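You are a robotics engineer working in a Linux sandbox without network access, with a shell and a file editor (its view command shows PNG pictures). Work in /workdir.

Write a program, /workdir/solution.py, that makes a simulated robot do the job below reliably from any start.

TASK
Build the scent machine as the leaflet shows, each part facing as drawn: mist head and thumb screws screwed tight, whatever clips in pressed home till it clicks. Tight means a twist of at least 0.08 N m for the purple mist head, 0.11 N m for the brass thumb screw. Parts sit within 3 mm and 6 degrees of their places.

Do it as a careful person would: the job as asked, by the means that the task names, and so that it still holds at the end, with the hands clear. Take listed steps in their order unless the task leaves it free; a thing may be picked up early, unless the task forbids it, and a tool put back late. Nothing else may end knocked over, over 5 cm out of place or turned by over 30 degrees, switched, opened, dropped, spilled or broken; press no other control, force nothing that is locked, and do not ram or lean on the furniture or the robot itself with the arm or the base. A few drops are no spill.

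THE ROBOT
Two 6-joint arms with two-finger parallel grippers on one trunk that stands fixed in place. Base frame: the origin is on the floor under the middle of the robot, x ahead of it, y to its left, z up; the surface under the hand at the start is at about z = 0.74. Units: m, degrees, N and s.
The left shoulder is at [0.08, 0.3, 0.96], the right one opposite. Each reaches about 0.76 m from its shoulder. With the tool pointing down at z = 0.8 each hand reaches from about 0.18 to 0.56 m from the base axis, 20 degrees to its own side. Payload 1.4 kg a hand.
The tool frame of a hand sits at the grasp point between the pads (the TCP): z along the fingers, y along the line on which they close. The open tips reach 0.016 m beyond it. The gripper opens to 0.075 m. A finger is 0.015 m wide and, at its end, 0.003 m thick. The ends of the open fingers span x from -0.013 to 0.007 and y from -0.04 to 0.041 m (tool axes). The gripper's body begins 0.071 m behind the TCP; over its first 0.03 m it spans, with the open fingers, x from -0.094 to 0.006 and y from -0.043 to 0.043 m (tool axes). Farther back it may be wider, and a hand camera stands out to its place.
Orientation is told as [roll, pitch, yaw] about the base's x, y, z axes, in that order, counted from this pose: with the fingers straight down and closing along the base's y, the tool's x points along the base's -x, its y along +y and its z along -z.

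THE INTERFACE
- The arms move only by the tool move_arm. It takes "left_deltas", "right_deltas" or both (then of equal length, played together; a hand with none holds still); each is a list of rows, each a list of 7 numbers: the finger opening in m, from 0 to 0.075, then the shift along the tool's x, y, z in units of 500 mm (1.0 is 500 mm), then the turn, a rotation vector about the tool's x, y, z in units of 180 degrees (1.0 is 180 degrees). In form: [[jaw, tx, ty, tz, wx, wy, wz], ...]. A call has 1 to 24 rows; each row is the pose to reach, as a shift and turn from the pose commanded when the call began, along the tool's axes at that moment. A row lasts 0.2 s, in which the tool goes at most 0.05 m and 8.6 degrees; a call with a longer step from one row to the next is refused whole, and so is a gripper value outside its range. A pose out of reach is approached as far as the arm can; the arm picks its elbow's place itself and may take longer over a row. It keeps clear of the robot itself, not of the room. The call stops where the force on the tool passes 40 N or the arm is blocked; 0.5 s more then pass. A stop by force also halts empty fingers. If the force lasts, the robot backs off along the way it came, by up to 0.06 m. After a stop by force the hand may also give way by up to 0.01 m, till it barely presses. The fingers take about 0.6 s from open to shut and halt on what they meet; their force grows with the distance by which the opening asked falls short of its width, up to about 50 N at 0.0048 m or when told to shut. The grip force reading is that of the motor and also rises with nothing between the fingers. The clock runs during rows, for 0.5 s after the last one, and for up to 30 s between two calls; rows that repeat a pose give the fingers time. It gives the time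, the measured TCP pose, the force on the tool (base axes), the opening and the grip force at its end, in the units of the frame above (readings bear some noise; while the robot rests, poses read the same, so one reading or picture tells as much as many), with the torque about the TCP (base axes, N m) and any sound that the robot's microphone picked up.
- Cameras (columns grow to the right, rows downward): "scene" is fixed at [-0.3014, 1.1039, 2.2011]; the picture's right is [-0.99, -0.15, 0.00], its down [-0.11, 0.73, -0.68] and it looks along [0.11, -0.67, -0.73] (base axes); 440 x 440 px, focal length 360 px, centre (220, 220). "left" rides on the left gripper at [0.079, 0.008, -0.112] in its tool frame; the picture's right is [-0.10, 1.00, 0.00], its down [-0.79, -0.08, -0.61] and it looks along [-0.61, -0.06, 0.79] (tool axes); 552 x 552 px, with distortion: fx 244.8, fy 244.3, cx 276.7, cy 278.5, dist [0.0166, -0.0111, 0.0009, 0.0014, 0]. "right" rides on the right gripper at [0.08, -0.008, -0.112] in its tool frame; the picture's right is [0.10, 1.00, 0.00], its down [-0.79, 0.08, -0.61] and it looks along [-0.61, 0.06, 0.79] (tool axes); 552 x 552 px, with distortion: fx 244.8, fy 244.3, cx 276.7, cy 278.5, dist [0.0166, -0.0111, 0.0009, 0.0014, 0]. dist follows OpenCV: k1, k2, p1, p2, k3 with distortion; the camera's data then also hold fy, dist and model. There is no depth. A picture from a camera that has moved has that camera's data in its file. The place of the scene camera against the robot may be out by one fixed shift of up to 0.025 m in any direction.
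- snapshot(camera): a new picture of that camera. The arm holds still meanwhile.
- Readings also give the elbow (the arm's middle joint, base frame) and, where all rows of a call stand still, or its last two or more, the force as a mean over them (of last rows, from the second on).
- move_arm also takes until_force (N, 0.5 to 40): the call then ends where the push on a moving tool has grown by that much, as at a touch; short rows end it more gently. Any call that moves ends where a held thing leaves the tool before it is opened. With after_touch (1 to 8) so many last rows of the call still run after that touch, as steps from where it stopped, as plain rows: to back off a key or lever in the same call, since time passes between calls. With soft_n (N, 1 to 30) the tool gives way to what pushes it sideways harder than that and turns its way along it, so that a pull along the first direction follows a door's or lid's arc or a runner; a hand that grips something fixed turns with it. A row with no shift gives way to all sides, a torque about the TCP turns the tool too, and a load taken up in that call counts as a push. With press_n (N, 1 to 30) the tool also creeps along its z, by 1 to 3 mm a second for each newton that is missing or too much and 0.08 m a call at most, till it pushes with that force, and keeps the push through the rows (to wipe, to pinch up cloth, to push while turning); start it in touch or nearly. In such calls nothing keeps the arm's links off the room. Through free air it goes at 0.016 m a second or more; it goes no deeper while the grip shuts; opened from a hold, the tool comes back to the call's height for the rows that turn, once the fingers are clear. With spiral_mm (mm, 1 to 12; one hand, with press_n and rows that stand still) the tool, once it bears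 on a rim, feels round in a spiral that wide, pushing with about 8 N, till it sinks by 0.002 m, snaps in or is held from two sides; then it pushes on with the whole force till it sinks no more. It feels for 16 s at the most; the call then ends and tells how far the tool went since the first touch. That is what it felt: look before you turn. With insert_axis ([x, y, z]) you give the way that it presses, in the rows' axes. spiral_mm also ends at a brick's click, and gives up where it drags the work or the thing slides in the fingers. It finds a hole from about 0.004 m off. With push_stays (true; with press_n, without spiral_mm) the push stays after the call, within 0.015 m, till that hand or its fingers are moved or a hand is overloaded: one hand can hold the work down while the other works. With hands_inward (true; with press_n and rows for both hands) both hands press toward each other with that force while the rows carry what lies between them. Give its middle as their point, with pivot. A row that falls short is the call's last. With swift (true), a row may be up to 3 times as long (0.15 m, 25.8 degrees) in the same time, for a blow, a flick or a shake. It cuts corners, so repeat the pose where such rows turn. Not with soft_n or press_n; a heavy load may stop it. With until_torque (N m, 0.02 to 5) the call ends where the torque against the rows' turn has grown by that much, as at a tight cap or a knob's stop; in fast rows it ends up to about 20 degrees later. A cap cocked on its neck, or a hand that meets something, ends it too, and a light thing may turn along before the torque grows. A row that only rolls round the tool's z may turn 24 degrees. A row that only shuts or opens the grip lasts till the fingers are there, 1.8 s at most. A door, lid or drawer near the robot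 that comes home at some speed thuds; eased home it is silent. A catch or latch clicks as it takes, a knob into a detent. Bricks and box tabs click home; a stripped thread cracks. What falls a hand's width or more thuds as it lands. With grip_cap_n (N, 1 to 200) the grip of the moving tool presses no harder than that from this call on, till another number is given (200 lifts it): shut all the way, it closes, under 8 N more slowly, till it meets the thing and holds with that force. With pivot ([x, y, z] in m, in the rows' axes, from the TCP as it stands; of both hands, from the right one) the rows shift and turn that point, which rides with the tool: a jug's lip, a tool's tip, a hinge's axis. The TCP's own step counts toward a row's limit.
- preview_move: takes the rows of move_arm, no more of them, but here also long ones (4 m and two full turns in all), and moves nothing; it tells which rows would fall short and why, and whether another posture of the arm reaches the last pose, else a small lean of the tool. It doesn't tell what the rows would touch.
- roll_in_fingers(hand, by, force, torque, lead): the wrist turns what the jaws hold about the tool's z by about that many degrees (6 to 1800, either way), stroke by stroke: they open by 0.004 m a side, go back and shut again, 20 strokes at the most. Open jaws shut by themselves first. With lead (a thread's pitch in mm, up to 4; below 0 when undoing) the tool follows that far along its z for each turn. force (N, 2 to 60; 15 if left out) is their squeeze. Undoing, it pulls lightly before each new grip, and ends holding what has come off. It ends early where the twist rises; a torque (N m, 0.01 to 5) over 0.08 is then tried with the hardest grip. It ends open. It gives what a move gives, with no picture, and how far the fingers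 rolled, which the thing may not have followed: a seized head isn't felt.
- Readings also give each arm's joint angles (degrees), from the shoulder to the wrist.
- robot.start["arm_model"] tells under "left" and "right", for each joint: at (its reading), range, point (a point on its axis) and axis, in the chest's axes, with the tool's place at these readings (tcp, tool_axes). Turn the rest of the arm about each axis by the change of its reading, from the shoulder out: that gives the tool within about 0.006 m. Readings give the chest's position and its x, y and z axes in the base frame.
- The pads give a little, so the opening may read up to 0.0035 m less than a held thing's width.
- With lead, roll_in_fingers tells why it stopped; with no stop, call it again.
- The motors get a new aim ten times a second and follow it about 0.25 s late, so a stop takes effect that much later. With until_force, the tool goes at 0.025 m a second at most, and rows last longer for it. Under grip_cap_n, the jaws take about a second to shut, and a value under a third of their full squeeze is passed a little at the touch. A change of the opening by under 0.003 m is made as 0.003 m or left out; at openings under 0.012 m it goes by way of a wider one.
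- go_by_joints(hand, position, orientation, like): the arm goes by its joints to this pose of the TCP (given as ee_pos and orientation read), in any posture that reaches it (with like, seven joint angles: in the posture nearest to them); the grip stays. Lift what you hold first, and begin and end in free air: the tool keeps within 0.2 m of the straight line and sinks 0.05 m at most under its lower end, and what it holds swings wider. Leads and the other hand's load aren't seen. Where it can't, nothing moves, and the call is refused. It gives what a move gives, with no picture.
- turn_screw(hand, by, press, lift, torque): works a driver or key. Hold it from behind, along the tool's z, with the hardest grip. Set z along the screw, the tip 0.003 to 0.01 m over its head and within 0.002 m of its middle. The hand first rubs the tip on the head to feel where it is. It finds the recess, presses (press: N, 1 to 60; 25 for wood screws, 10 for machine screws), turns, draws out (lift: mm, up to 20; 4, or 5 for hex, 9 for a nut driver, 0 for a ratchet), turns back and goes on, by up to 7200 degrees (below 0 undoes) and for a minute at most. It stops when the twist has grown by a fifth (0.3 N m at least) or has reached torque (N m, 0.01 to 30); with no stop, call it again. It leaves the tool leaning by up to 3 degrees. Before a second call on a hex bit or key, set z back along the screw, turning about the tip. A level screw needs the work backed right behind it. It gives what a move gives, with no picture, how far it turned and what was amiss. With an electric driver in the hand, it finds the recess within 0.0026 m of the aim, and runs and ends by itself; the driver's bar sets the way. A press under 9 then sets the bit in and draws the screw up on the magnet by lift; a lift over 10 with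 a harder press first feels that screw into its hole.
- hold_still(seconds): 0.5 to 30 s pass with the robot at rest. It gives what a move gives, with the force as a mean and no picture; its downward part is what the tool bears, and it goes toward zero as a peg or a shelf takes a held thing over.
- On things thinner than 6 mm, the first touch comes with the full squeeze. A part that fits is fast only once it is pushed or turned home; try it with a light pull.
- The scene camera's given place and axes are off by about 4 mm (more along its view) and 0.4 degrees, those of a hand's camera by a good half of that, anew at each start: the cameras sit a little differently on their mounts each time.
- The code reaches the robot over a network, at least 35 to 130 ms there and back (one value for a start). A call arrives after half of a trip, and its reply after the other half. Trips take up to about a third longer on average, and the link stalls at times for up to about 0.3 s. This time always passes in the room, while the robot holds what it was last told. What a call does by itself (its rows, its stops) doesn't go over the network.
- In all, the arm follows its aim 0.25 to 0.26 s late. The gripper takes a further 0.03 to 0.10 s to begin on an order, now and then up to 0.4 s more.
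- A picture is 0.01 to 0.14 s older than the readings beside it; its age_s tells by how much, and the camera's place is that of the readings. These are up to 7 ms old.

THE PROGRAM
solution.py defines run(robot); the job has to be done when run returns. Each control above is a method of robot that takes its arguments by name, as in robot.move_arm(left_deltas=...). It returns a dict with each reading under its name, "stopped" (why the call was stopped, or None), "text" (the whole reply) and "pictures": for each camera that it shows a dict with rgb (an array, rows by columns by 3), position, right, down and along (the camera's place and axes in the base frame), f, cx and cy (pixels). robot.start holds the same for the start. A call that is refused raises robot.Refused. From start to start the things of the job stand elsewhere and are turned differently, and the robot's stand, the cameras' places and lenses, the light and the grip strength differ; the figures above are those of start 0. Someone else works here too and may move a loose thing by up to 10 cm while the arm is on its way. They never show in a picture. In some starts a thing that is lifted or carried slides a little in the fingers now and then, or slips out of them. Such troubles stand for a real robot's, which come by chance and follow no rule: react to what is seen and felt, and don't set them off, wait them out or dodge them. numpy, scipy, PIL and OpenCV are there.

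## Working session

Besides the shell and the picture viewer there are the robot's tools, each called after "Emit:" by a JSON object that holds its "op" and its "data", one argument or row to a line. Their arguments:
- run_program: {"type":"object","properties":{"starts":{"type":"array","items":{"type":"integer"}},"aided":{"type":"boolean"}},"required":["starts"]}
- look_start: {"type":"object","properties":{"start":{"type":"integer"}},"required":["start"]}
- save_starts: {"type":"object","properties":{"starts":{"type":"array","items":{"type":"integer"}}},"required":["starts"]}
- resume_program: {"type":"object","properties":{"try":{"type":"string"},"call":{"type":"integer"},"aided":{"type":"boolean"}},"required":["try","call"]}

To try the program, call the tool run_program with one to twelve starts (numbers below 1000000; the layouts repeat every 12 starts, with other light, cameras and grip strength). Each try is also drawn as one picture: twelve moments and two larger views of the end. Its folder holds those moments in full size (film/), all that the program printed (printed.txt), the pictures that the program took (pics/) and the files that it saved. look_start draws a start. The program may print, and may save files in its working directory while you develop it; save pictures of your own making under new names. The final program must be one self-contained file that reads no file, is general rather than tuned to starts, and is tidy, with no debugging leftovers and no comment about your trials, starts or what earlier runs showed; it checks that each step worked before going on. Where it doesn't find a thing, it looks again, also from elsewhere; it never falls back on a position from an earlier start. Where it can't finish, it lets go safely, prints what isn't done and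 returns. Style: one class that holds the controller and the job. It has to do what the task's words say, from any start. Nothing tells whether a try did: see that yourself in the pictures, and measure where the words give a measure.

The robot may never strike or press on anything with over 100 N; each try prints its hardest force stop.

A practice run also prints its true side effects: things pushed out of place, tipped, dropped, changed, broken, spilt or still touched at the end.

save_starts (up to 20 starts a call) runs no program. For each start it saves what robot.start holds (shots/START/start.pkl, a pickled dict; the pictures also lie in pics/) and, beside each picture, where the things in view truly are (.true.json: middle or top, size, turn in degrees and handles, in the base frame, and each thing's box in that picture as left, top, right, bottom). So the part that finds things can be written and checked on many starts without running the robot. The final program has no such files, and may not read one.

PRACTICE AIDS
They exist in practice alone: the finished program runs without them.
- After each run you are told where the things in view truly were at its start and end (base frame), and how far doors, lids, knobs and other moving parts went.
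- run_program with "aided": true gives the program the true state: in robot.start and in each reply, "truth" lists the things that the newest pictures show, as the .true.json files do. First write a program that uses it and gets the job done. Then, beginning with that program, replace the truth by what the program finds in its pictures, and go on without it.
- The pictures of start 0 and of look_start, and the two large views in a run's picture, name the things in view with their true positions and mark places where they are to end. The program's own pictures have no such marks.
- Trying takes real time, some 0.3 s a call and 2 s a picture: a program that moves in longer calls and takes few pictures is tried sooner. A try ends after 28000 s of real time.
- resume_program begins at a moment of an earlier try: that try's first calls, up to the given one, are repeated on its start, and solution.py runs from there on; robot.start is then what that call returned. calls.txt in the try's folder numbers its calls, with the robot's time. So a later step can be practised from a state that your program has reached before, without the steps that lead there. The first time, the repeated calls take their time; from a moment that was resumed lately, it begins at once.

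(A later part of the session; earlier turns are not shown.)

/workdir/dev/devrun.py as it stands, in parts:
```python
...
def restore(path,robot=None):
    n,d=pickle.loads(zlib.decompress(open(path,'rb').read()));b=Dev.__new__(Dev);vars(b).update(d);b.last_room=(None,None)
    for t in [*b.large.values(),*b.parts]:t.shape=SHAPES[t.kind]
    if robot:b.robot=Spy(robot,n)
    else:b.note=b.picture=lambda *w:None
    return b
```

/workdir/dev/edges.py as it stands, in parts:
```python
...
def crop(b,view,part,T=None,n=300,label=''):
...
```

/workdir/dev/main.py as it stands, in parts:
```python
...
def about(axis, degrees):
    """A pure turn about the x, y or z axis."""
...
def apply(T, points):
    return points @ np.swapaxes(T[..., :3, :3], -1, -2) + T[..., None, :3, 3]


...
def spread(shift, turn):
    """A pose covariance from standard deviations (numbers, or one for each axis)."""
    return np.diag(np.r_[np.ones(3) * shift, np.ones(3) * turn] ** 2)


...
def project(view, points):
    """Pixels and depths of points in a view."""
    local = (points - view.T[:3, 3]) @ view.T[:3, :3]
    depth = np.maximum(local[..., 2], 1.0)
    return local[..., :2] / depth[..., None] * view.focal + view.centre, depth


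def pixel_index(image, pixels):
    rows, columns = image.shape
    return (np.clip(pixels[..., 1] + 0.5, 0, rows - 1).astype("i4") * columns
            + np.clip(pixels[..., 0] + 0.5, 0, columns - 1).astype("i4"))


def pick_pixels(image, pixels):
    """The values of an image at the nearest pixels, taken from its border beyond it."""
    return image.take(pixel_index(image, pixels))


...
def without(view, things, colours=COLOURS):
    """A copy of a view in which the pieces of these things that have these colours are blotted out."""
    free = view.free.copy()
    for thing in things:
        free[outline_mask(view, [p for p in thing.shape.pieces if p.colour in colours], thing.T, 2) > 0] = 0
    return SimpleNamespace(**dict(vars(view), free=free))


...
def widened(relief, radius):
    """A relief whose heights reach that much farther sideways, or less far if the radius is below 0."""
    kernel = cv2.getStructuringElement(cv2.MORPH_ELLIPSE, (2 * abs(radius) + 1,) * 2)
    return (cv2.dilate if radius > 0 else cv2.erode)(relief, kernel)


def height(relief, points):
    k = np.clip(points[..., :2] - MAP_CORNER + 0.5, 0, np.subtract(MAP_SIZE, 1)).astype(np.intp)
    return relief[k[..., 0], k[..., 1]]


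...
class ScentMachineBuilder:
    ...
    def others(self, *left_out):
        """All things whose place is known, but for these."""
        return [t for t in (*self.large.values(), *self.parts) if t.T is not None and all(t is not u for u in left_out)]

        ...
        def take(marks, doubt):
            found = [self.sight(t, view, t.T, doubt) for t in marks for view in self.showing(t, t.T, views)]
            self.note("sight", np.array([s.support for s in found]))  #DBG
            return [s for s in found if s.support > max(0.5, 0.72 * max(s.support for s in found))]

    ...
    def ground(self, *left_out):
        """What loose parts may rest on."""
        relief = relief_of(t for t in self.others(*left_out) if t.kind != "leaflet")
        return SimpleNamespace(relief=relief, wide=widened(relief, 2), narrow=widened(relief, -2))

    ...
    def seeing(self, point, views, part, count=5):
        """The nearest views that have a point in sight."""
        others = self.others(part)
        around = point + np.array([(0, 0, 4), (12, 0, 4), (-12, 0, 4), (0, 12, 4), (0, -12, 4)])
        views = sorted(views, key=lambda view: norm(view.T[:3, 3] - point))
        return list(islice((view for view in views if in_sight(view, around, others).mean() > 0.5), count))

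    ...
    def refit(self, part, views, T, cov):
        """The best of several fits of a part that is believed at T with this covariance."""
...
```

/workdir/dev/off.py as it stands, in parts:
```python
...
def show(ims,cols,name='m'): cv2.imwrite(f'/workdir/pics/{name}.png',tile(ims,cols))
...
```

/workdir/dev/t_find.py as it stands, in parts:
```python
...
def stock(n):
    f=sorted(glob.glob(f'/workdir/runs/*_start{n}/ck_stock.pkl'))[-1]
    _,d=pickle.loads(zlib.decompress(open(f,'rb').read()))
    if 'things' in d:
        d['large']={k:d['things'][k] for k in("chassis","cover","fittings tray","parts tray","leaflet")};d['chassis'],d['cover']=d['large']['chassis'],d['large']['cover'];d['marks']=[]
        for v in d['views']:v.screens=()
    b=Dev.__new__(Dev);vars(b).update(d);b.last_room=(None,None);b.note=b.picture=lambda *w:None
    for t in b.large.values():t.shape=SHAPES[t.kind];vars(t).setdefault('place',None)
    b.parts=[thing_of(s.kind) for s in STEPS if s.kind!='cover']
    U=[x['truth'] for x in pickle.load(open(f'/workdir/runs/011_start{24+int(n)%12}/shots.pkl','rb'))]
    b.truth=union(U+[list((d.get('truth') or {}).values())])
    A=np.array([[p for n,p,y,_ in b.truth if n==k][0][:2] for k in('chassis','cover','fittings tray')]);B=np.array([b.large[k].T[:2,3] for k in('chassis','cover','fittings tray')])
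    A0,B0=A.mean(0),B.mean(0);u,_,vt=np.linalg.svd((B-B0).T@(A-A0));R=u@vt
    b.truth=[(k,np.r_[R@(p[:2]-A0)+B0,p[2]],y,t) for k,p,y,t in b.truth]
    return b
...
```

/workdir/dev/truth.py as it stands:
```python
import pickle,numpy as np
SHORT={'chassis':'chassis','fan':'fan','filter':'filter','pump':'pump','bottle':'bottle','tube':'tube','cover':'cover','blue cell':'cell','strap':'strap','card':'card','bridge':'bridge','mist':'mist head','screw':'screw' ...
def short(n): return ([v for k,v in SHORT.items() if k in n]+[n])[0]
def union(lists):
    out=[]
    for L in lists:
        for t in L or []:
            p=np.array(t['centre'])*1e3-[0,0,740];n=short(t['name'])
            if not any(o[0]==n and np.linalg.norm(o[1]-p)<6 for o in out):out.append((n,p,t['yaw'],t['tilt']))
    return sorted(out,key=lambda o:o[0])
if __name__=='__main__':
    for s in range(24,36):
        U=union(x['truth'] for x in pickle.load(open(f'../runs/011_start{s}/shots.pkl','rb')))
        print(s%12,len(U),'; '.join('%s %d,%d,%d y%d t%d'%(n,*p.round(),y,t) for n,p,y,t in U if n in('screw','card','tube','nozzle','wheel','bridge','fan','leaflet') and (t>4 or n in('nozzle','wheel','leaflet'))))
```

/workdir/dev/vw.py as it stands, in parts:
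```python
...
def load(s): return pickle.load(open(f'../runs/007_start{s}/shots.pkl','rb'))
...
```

View /workdir/pics/m.png

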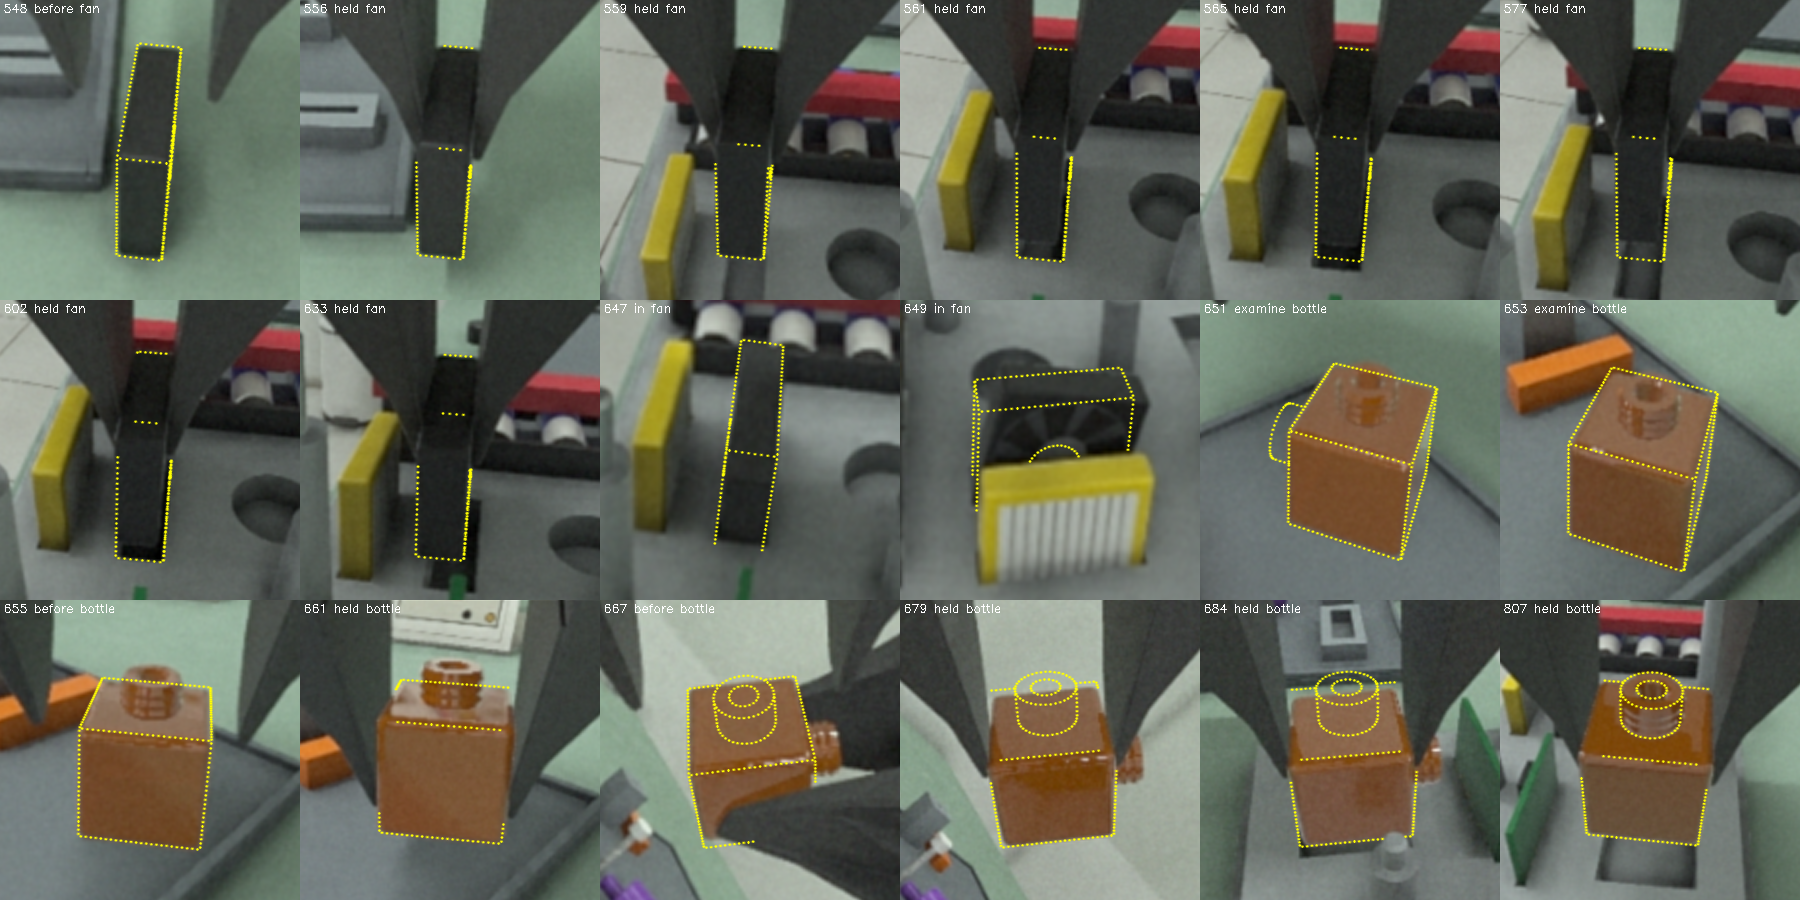

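```bash
cd /workdir/dev; python3 why.py 039_start43:1 039_start47:1 039_start45:4 039_start44:4 040_start42:11 2>&1 | cut -c1-200; python3 - <<'E'
import pickle,sys
sys.path.insert(0,'/workdir/dev')
from truth import union
import numpy as np
for n in range(12):
    U=union([x['truth'] for x in pickle.load(open(f'/workdir/runs/011_start{24+n}/shots.pkl','rb'))])
    o=[]
    for k,p,y,t in U:
        if k in('leaflet','fittings tray','parts tray'):continue
        d=min(np.hypot(p[0]-60,p[1]-s*300) for s in(1,-1))
        o.append('%s %d,%d,%d t%d%s'%(k[:4],*p,t,'!%d'%d if d>590 else ''))
    print(n,'|'.join(o))
E
```

```text
039_start43:1 cell chassis [434.26 -20.57 -97.38] 10.3
   there [482.  49.  27.] free 48/3312 l reach 1380 both 36 grasps 26 min 0.3 | r reach 574 both 12 grasps 10 min 0.2
   here [437. 316.  15.] free 104/3216 l reach 1048 both 42 grasps 30 min 0.0 | r reach 152 both 0 grasps 0 min inf
   here [446. 123.   7.] free 84/3312 l reach 952 both 26 grasps 24 min 0.0 | r reach 556 both 2 grasps 2 min 1.3
   here [528. 368.  16.] free 0/3312 l reach 1598 both 0 grasps 0 min inf | r reach 0 both 0 grasps 0 min inf
039_start47:1 cell chassis [406.6   18.4  -81.42] 8.3
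   there [433.  98.  27.] free 46/3312 l reach 1274 both 8 grasps 8 min 0.5 | r reach 638 both 12 grasps 10 min 0.2
   here [437. 193.   5.] free 36/3312 l reach 1002 both 12 grasps 12 min 0.0 | r reach 462 both 0 grasps 0 min inf
   here [519. 528.   8.] free 8/3312 l reach 668 both 0 grasps 0 min inf | r reach 0 both 0 grasps 0 min inf
   here [562. 234.   7.] free 10/3312 l reach 688 both 0 grasps 0 min inf | r reach 78 both 0 grasps 0 min inf
039_start45:4 card chassis [430.68 -64.96 -91.42] 10.6
   there [ 409. -130.   25.] free 15/265 l reach 38 both 0 grasps 0 min inf | r reach 110 both 7 grasps 7 min 0.5
   here [ 695. -411.    9.] free 26/192 l reach 0 both 0 grasps 0 min inf | r reach 18 both 0 grasps 0 min inf
039_start44:4 card chassis [416.79  50.89 -89.17] 13.5
   there [398. -15.  25.] free 15/265 l reach 70 both 6 grasps 6 min 0.5 | r reach 77 both 7 grasps 7 min 0.5
   here [ 446. -113.    8.] free 0/216 l reach 36 both 0 grasps 0 min inf | r reach 78 both 0 grasps 0 min inf
040_start42:11 bridge chassis [433.88  74.99 -90.2 ] 22.1
   there [452.  70.  54.] free 190/576 l reach 246 both 68 grasps 68 min 0.0 | r reach 104 both 58 grasps 58 min 0.4
   here [ 644. -273.   13.] free 34/576 l reach 0 both 0 grasps 0 min inf | r reach 72 both 0 grasps 0 min inf
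0 bott 567,-437,29 t0|brid 460,-416,13 t0|card 361,-555,6 t95|cell 343,300,7 t99|cell 420,180,13 t9|cell 448,268,16 t0|cell 428,103,13 t153|chas 510,-123,44 t0|cove 572,185,54 t0|fan 524,-286,20 t0|filt 412,-449,28 t0|mist 593,-338,21 t90|nozz 405,333,9 t0|pump 628,-402,31 t0|scre 344,-450,12 t0|scre 641,-508,18 t0!617|stra 467,130,11 t0|tube 493,-483,23 t75|whee 340,176,7 t0
1 bott 480,-448,29 t0|brid 494,-279,13 t0|card 540,-519,5 t71|cell 404,299,15 t107|cell 460,52,7 t72|cell 384,195,7 t27|cell 499,335,18 t9|chas 575,-77,44 t0|cove 622,235,54 t0|fan 544,-309,26 t0|filt 453,-375,28 t0|mist 605,-406,21 t90|nozz 501,89,9 t0|pump 395,-315,25 t0|scre 423,-495,18 t0|scre 666,-446,18 t0!623|stra 517,180,11 t0|tube 670,-288,29 t0!610
2 bott 573,-339,29 t0|brid 512,-121,7 t90|card 410,-137,7 t90|cell 449,295,13 t128|cell 522,483,7 t9|cell 612,492,7 t153|cell 434,435,18 t9|chas 586,16,44 t0!597|cove 622,335,54 t0|fan 573,-178,26 t0|filt 453,-275,28 t0|mist 711,-270,15 t90!651|nozz 472,297,15 t0|pump 500,-233,31 t0|scre 396,-312,12 t0|scre 529,-457,12 t180|stra 517,280,11 t0|tube 620,-176,11 t84|whee 531,191,7 t0
3 bott 562,-358,29 t0|brid 578,-502,13 t0|card 496,-320,10 t90|cell 447,219,13 t9|cell 381,219,16 t12|cell 398,351,7 t171|cell 478,268,16 t0|chas 537,-105,44 t0|cove 572,185,54 t0|fan 662,-350,6 t90!604|filt 396,-413,28 t0|mist 517,-433,21 t90|pump 661,-455,25 t0!620|scre 368,-355,18 t0|scre 443,-372,18 t0|stra 467,130,11 t0|tube 378,-536,29 t0
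4 bott 551,-335,29 t0|brid 705,-229,7 t0!648|card 571,-237,6 t98|cell 569,388,7 t81|cell 483,367,18 t8|cell 400,166,14 t74|cell 377,193,7 t99|chas 559,-75,44 t0|cove 623,238,54 t0|fan 434,-394,23 t47|filt 455,-375,28 t10|mist 496,-340,21 t90|nozz 543,86,9 t0|pump 712,-359,25 t0!654|scre 748,-440,10 t90!702|scre 575,-481,18 t0|stra 517,187,11 t0|tube 408,-515,23 t0
5 bott 556,-516,29 t0|brid 550,-343,13 t0|card 524,-383,10 t90|cell 519,247,18 t9|cell 400,329,7 t9|cell 460,46,14 t26|cell 393,175,12 t27|chas 604,-113,44 t0|cove 622,185,54 t0|fan 563,-440,26 t0|filt 440,-427,28 t0|mist 410,-239,15 t90|nozz 392,94,9 t0|pump 712,-397,25 t0!659|scre 624,-474,18 t0!590|scre 663,-459,18 t0!623|stra 517,130,11 t0|tube 604,-409,29 t0|whee 478,180,13 t0
6 bott 637,-323,29 t0|brid 650,-261,13 t0!591|card 392,-82,4 t90|cell 395,401,7 t9|cell 467,302,13 t9|cell 465,413,13 t7|cell 386,533,7 t126|chas 520,75,44 t0|cove 622,385,54 t0|fan 413,-368,20 t0|filt 453,-225,28 t0|mist 514,-179,21 t90|nozz 589,235,9 t0|pump 593,-132,31 t0|scre 696,-83,12 t0!672|scre 399,-219,12 t0|stra 488,236,5 t0|tube 562,-183,29 t0|whee 401,339,7 t0
7 bott 622,-238,29 t0|brid 557,-287,13 t0|card 534,-181,4 t90|cell 470,402,18 t7|cell 438,316,15 t5|cell 448,121,7 t153|cell 528,368,16 t0|chas 536,-5,44 t0|cove 622,285,54 t0|fan 612,-446,26 t0|filt 482,-342,28 t0|mist 605,-348,21 t90|nozz 395,273,9 t0|pump 692,-396,31 t0!639|scre 403,-322,12 t0|scre 704,-175,12 t0!656|stra 517,230,11 t0|tube 404,-195,23 t0|whee 462,239,13 t0
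8 bott 610,-298,29 t0|brid 617,-184,13 t0|card 448,-121,4 t90|cell 393,465,7 t99|cell 467,429,16 t0|cell 386,295,7 t171|cell 546,496,7 t126|chas 506,51,44 t0|cove 622,349,54 t0|fan 401,-284,20 t0|filt 471,-297,28 t0|mist 686,-133,15 t90!647|nozz 477,377,15 t0|pump 530,-134,25 t0|scre 663,-352,18 t0!605|scre 619,-364,18 t0|stra 518,292,11 t0|tube 464,-255,29 t0
9 bott 499,-340,29 t0|brid 578,-381,13 t0|card 703,-407,6 t97!651|cell 396,297,13 t16|cell 471,349,18 t9|cell 456,251,13 t9|cell 489,74,7 t117|chas 532,-69,44 t0|cove 622,235,54 t0|fan 639,-338,26 t0|filt 453,-375,28 t0|mist 610,-466,21 t90|pump 709,-322,25 t0!649|scre 398,-253,12 t0|scre 411,-457,12 t18|stra 519,199,11 t0|tube 501,-288,29 t0
10 bott 538,-330,29 t0|brid 560,-433,13 t0|card 345,-269,5 t71|cell 343,294,12 t12|cell 422,252,13 t9|cell 430,378,7 t9|cell 478,318,16 t0|chas 566,-55,44 t0|cove 572,235,54 t0|fan 451,-322,26 t0|filt 403,-375,28 t0|mist 625,-475,21 t90!591|nozz 410,90,9 t0|pump 443,-374,31 t0|scre 356,-496,12 t0|scre 624,-339,18 t0|stra 467,180,11 t0|tube 649,-228,23 t0!593|whee 378,193,13 t0
11 bott 657,-304,29 t0!597|brid 509,-166,13 t0|card 551,-119,10 t90|cell 521,528,7 t9|cell 452,288,13 t72|cell 565,235,7 t9|cell 419,553,7 t81|chas 587,73,44 t0|cove 622,385,54 t0|fan 572,-387,6 t90|filt 453,-225,28 t0|mist 479,-303,21 t90|pump 597,-138,31 t0|scre 462,-371,12 t0|scre 415,-306,22 t0|stra 517,330,11 t0|tube 415,-221,33 t0
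```

```bash
cd /workdir/dev; python3 - <<'E'
import re
s=open('t_find.py').read()
s=s.replace("""    A=np.array([[p for n,p,y,_ in b.truth if n==k][0][:2] for k in('chassis','cover','fittings tray')]);B=np.array([b.large[k].T[:2,3] for k in('chassis','cover','fittings tray')])""",
"""    K=[k for k in('chassis','cover','fittings tray') if any(t[0]==k for t in b.truth)]
    A=np.array([[p for n,p,y,_ in b.truth if n==k][0][:2] for k in K]);B=np.array([b.large[k].T[:2,3] for k in K])""")
s=s.replace("u,_,vt=np.linalg.svd((B-B0).T@(A-A0));R=u@vt","a,c=A-A0,B-B0;R=about('z',np.degrees(np.arctan2((a[:,0]*c[:,1]-a[:,1]*c[:,0]).sum(),(a*c).sum())))[:2,:2]")
open('t_find.py','w').write(s)
E
cat > mp.py <<'E'
from t_find import *
def ortho(b,views,z=0):
    P=np.stack(np.broadcast_arrays(*np.mgrid[250:850:2,-700:700:2],z),-1).astype('f4');num=0;den=1e-9
    for v in views:
        px,d=project(v,P);w=pick_pixels(without(v,b.others(*b.parts)).free,px)*(200/np.maximum(d,100))**4
        num=num+w[...,None]*v.image.reshape(-1,3)[pixel_index(v.free,px)]/64;den=den+w
    return np.clip(num/den[...,None],0,255).astype('u1')[...,::-1].copy()
def draw(b,im):
    f=lambda p:((np.asarray(p)[...,:2]-[250,-700])/2)[...,::-1].astype('i4')
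    for t in b.others():
        cv2.polylines(im,[cv2.convexHull(f(apply(t.T,t.shape.corners)))],True,(0,255,255) if t.kind in b.large else (255,0,255))
    c=cv2.findContours(b.table,cv2.RETR_EXTERNAL,cv2.CHAIN_APPROX_SIMPLE)[0][0][:,0,::-1]+MAP_CORNER
    cv2.polylines(im,[f(c)],True,(0,0,255))
    return im[::-1,::-1]
if __name__=='__main__':
    ims=[]
    for n in sys.argv[1:]:
        b=stock(n);im=ortho(b,b.views);c=restore(glob.glob(f'/workdir/runs/*_start{n}/ck_s0.pkl')[-1]);ims.append(draw(c,im))
    show(ims,2)
E
python3 mp.py 42 43 44 45 46 47
```

```text
(no output)
```

View /workdir/pics/m.png

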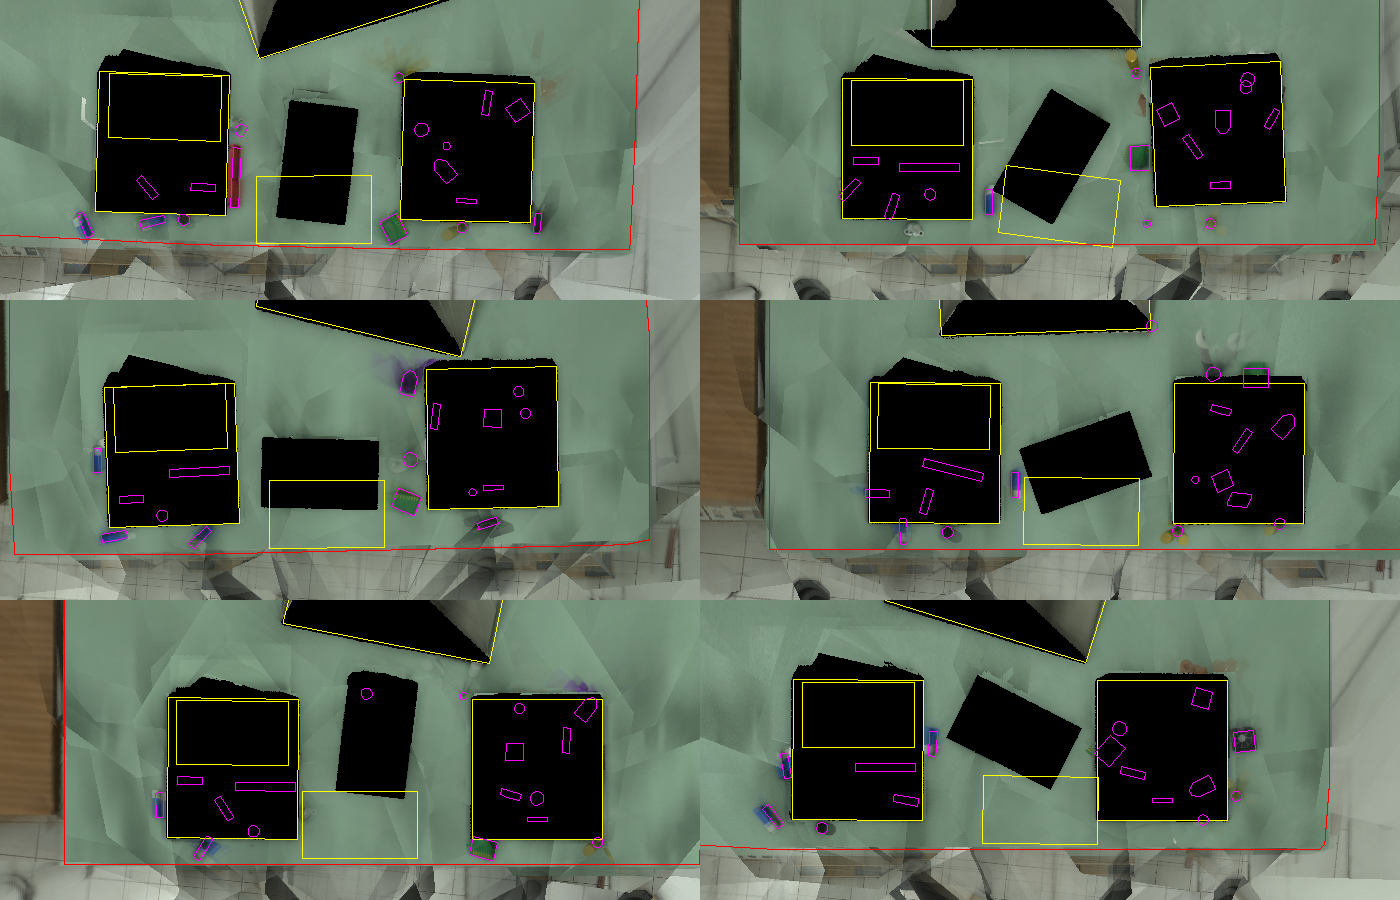

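```bash
cd /workdir/dev; cat > look2.py <<'E'
from t_find import *
ims=[]
for n in range(36,48):
    b=stock(n)
    for kind in sys.argv[1:]:
        P=[p for k,p,y,t in b.truth if k==kind]
        if not P:print(n,'no truth',kind);continue
        V=b.seeing(P[0],b.views,None,4)
        ims+=[crop(v,P[0],28,[],150,label='%d d%.0f'%(n,norm(v.T[:3,3]-P[0]))) for v in (V*4)[:4]]
show(ims,12)
E
python3 look2.py nozzle; grep -h -i "nozzle\|wheel" ../runs/0[1-4]*/log.txt | head -3; cat truth.py
```

```text
39 no truth nozzle
  ===== wheel15
  inspect wheel15 [(0.33, 0.56, ([ 0.73,  2.4 ,  2.28,  3.62, -1.07,  0.08])), (0.8, 0.69, ([ 0.34,  4.67,  2.59,  0.17,  0.4 , 59.05]))]
  before wheel15 0.18 0.17 [-0.66 -0.75 -0.09 -0.09 -0.06 -0.07]
import pickle,numpy as np
SHORT={'chassis':'chassis','fan':'fan','filter':'filter','pump':'pump','bottle':'bottle','tube':'tube','cover':'cover','blue cell':'cell','strap':'strap','card':'card','bridge':'bridge','mist':'mist head','screw':'screw','wheel':'wheel','nozzle':'nozzle','fittings':'fittings tray','parts board':'parts tray','leaflet':'leaflet'}
def short(n): return ([v for k,v in SHORT.items() if k in n]+[n])[0]
def union(lists):
    out=[]
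    for L in lists:
        for t in L or []:
            p=np.array(t['centre'])*1e3-[0,0,740];n=short(t['name'])
            if not any(o[0]==n and np.linalg.norm(o[1]-p)<6 for o in out):out.append((n,p,t['yaw'],t['tilt']))
    return sorted(out,key=lambda o:o[0])
if __name__=='__main__':
    for s in range(24,36):
        U=union(x['truth'] for x in pickle.load(open(f'../runs/011_start{s}/shots.pkl','rb')))
        print(s%12,len(U),'; '.join('%s %d,%d,%d y%d t%d'%(n,*p.round(),y,t) for n,p,y,t in U if n in('screw','card','tube','nozzle','wheel','bridge','fan','leaflet') and (t>4 or n in('nozzle','wheel','leaflet'))))
```

View /workdir/pics/m.png

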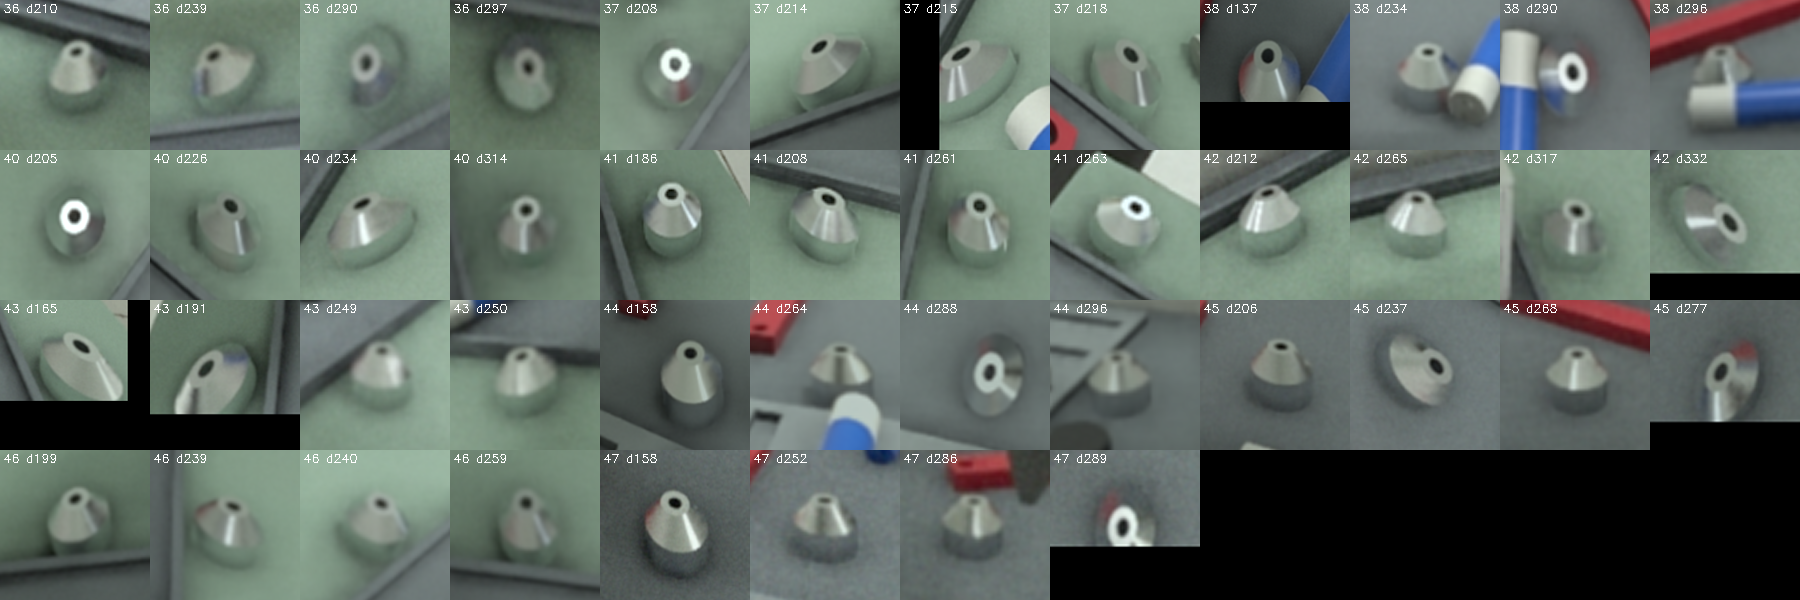

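```bash
cd /workdir/dev; cat > t3.py <<'E'
from t_find import *
ims=[]
for n in range(36,48):
    b=stock(n);b.parts=[p for p in b.parts if p.kind in('nozzle','wheel')]
    grid=np.stack(np.mgrid[260:820:4,-700:700:4],-1);ground=b.ground()
    pts=np.stack(np.broadcast_arrays(grid[...,0],grid[...,1],height(ground.narrow,grid)+19.),-1).astype('f4')
    votes,weights=0.,1.
    for v in b.views:
        px,d=project(v,pts);k=pixel_index(v.free,px);w=1e5/np.maximum(d,200)**2*without(v,[t for t in b.others() if t.kind=='leaflet']).free.take(k)
        g=v.image.min(2).astype('f4')/64
        sp=np.clip(1-g/(cv2.morphologyEx(g,cv2.MORPH_CLOSE,cv2.getStructuringElement(cv2.MORPH_ELLIPSE,(11,11)))+20),0,1)
        L=[cv2.morphologyEx(g,cv2.MORPH_CLOSE,K.astype('u1')) for K in(np.ones((1,13)),np.ones((13,1)),np.eye(9),np.eye(9)[::-1])]
        sp=np.clip((np.min(L,0)-g)/50,0,1)
        votes=votes+w*cv2.dilate(sp,np.ones((5,5))).take(k);weights=weights+w
    votes=votes/weights*height(widened(b.table,6),grid)
    P=[p for k,p,y,t in b.truth if k=='nozzle'];o=[]
    for _ in range(4):
        k=np.unravel_index(votes.argmax(),votes.shape);o.append('%.2f@%d,%d,%d%s'%(votes[k],*pts[k],'*' if P and norm(P[0][:2]-pts[k][:2])<8 else ''));votes[norm(grid-pts[k][:2],axis=-1)<18]=0
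    s=''
    for part in b.parts:
        P=[p for k,p,y,t in b.truth if k==part.kind]
        if P:
            V=b.seeing(P[0],b.views,part);f=b.refit(part,V,at(*P[0]),spread([2,2,1],[.5,.5,1]));s+=' | %s sup %.2f like %.2f'%(part.kind,f.support,f.likeness)
            if part.kind=='nozzle':ims+=[crop(v,P[0],20,[(part.shape,f.T)],200) for v in V[:2]]
    print(n,*o,s,flush=True)
show(ims,8)
E
python3 t3.py
```

```text
36 0.80@404,340,19* 0.61@528,-64,22 0.53@524,-36,22 0.46@560,-128,22  | wheel sup 0.83 like 0.67 | nozzle sup 0.65 like 0.21
37 0.79@504,84,19* 0.74@448,-440,19 0.70@520,-404,19 0.67@560,256,25  | nozzle sup 0.57 like 0.22
38 0.79@484,296,25* 0.75@568,356,25 0.64@676,-28,35 0.61@568,320,25  | wheel sup 0.88 like 0.59 | nozzle sup 0.57 like 0.19
39 0.72@344,92,19 0.53@576,-52,22 0.53@464,-44,22 0.52@548,-44,22 
40 0.76@532,80,19* 0.72@552,260,25 0.62@552,224,25 0.48@552,-36,22  | nozzle sup 0.71 like 0.24
41 0.74@384,104,19* 0.66@548,188,25 0.59@544,220,25 0.55@684,-56,35  | wheel sup 0.91 like 0.43 | nozzle sup 0.71 like 0.31
42 0.83@572,376,25 0.80@572,396,25 0.67@596,224,19* 0.58@660,392,102  | wheel sup 0.82 like 0.60 | nozzle sup 0.67 like 0.37
43 0.77@396,272,19* 0.54@504,-16,22 0.52@700,-176,19 0.51@476,-432,25  | wheel sup 0.90 like 0.48 | nozzle sup 0.72 like 0.35
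44 0.79@460,384,25 0.63@480,-4,22 0.55@548,348,25 0.52@544,384,25  | wheel sup 0.90 like 0.37 | nozzle sup 0.73 like 0.20
45 0.79@456,196,25* 0.63@548,256,25 0.57@548,220,25 0.55@512,20,22  | wheel sup 0.85 like 0.66 | nozzle sup 0.74 like 0.24
46 0.80@420,92,19* 0.46@516,-20,35 0.45@520,232,25 0.41@520,252,25  | wheel sup 0.82 like 0.40 | nozzle sup 0.64 like 0.21
47 0.82@464,392,25* 0.73@644,408,102 0.68@556,412,25 0.65@556,376,25  | wheel sup 0.86 like 0.62 | nozzle sup 0.77 like 0.31
```

```bash
cd /workdir; python3 dev/lg.py 039_start44 432 482 'anchor|register|vote|spot|sight|settled' | cut -c1-200 | head -40; grep -n -A6 -B8 "^#479" runs/039_start44/log.txt | cut -c1-160; python3 dev/lg.py 039_start46 268 280 'vote|spot|sight|settled' | cut -c1-200 | head -20;  grep -B4 "^#277" -A1 runs/039_start46/log.txt | cut -c1-250
```

```text
#433 t758 l {n6, press_n: 4} F[1.8, -0.4, 4.4] w0.0 g0
433 touched [ 0.5 -0.6 1.1 -0.1 -0.0 -0.0]
#434 t760 l {n8, press_n: 16} F[-1.1, 1.2, 13.2] w0.0 g0 heard: snap
434 pressed [ 0.7 -0.7 -5.6 -0.0 0.0 0.0]
436 DONE 0 cell
436 CHECKPOINT s1 call 436 clock 762 real 535 cpu 104
436 STEP 1 cell
440 examine cell [(1.2, 0.87, ([-1.17, 1.21, 0.84, -0.13, -0.98, 0.59])), (1.29, 0.86, ([-1.19, 1.39, 0.74, -0.26, 0. , 0.63]))]
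440 plan cell 1.8 left left 14.5 [ 1.5 0. -13. ] tilts 15.0 0.0 [1.9, 101.3, inf, inf]
442 before cell 0.15 0.16 [-1.85 1.4 0.06 -0.08 0.02 -0.39]
442 TROUBLE the cell is not where it was
450 examine cell [(0.2, 0.21, ([-0.18, -2.55, -1.24, 1.38, -0.21, 0.06])), (0.8, 0.53, ([ -11.44, -23.65, -0.21, 30.35, -163.11, -0.29]))]
450 plan cell 1.8 left left 14.5 [-1.9 0. 12.9] tilts 14.9 15.0 [1.8, 100.4, inf, inf]
452 before cell 1.34 0.91 [ 0.35 -5.54 -0.66 1.19 0.17 0.21]
#457 t801 l {n2, grip_cap_n: 45} F[-0.8, 0.5, 1.4] w13.5 g45
459 held cell 1.30 0.90 [ 0.5 0.11 -0.33 -0.06 1.22 -0.05] slid 1.30
461 held cell 1.07 0.87 [ 0.12 0.03 0.16 0.05 0.96 -0.16] slid 1.06
463 held cell 1.14 0.90 [ 0.36 0.06 -0.15 -0.01 1.12 -0.05] slid 1.14
468 held cell 1.18 0.92 [ 0.25 0.05 -0.02 -0.01 1.02 -0.02] slid 1.18
468 TRUE(ch) cell [-74. 39. 40.] yaw -1 tilt 98.0
#469 t816 l {n6, press_n: 4} F[-1.5, 1.6, 3.2] w13.2 g44
469 lift [-0.0 -0.7 9.7]
#470 t833 l {n6, press_n: 6, spiral_mm: 5} F[-5.9, 1.8, 7.4] w13.2 g44 the left went: [0.0001, -0.0001, -0.0031]
470 lift [ 0.8 1.8 -0.4]
478 is_in cell 1.28 0.87 [-0.23 0.09 2.88 -2.96 -2.92 -1.72]
478 TRUE(ch) cell [-74. 38. 26.] yaw -2 tilt 123.0
#479 t854 l {n22} F[0.0, -0.6, 0.8] w74.5 g0 stops so far: 1, the hardest at 40 N | row 22 (left hand): the force on the tool passed its limit at 40 N (the readings are from after the stop)
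479 TROUBLE the left hand did not get through its move (row 22 (left hand): the force on the tool passed its limit at 40 N (the readings are from after the stop); the commanded pose is now the measure
#480 t854 go_by_joints l {} F[-1.1, 0.2, -0.2] w74.5 g0 stops so far: 1, the hardest at 40 N
#481 t855 l {n2} F[0.9, 0.5, -1.0] w74.5 g0 stops so far: 1, the hardest at 40 N
#482 t857 l {n5} F[1.9, -1.0, -0.9] w74.5 g0 stops so far: 1, the hardest at 40 N
893-  snap #476 left
894-  register 3 0.36 1573.08 [ 1.21  0.34 -0.86  0.38  0.05  0.15]
895-  register 6 0.72 1567.78 [ 0.94  7.64  0.58 -0.26 -0.02  0.07]
896-#477 t848 move_arm l {'left_deltas': 15} F[-0.9, 0.4, 0.0] w74.5 g0 
897-  snap #478 left
898-  register 3 0.76 1601.88 [ 0.82  1.4   0.74 -0.06  0.14  0.12]
899-  is_in cell 1.28 0.87 [-0.23  0.09  2.88 -2.96 -2.92 -1.72]
900-  TRUE(ch) cell [-74.  38.  26.] yaw -2 tilt 123.0
901:#479 t854 move_arm l {'left_deltas': 22} F[0.0, -0.6, 0.8] w74.5 g0 stops so far: 1, the hardest at 40 N | stopped in row 22 (left hand): the force on the t
902-  TROUBLE the left hand did not get through its move (stopped in row 22 (left hand): the force on the tool passed its limit at 40 N (the readings are from a
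903-#480 t854 go_by_joints l {} F[-1.1, 0.2, -0.2] w74.5 g0 stops so far: 1, the hardest at 40 N
904-#481 t855 move_arm l {'left_deltas': 2} F[0.9, 0.5, -1.0] w74.5 g0 stops so far: 1, the hardest at 40 N
905-#482 t857 move_arm l {'left_deltas': 5} F[1.9, -1.0, -0.9] w74.5 g0 stops so far: 1, the hardest at 40 N
906-#483 t858 go_by_joints r {} F[0.0, 0.0, 0.0] w75.1 g0 stops so far: 1, the hardest at 40 N
907-#484 t861 move_arm l {'left_deltas': 15} F[0.6, -0.1, 0.5] w74.5 g0 stops so far: 1, the hardest at 40 N
268 anchor left 0.6 1000.5 [-0.8 -0.6 0.2 -0.3 0.2 -0.3]
270 anchor left 0.5 1459.8 [-1.1 0.2 1.7 -0.1 0.2 -0.0]
270 examine cell [(1.21, 0.86, ([-0.3 , 0.78, -0.09, -0.41, 1.17, -0.13])), (1.24, 0.86, ([ -0.34, 0.76, -0.04, 106.52, -69. , 25.2 ]))]
270 plan cell 3.6 right right 14.5 [ 1.5 0. -13. ] tilts 33.9 15.0 [inf, 100.4, 3.7, 103.2]
274 anchor right 0.3 545.9 [0. 0. 0. 0. 0. 0.]
274 before cell 1.23 0.87 [ 7.08 4.93 2.91 -0.95 -1.48 -2.45]
277 TROUBLE the right hand did not get through its move (None)
  anchor right 0.33 545.95 [0. 0. 0. 0. 0. 0.]
  before cell 1.23 0.87 [ 7.08  4.93  2.91 -0.95 -1.48 -2.45]
#275 t510 move_arm r {'right_deltas': 3} F[0.0, -1.5, 0.4] w22.5 g0 
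#276 t512 move_arm r {'right_deltas': 3} F[-3.4, -8.3, 3.6] w22.5 g0 
#277 t515 move_arm r {'right_deltas': 14} F[0.4, 2.0, 7.4] w22.3 g0 
  TROUBLE the right hand did not get through its move (None)
```

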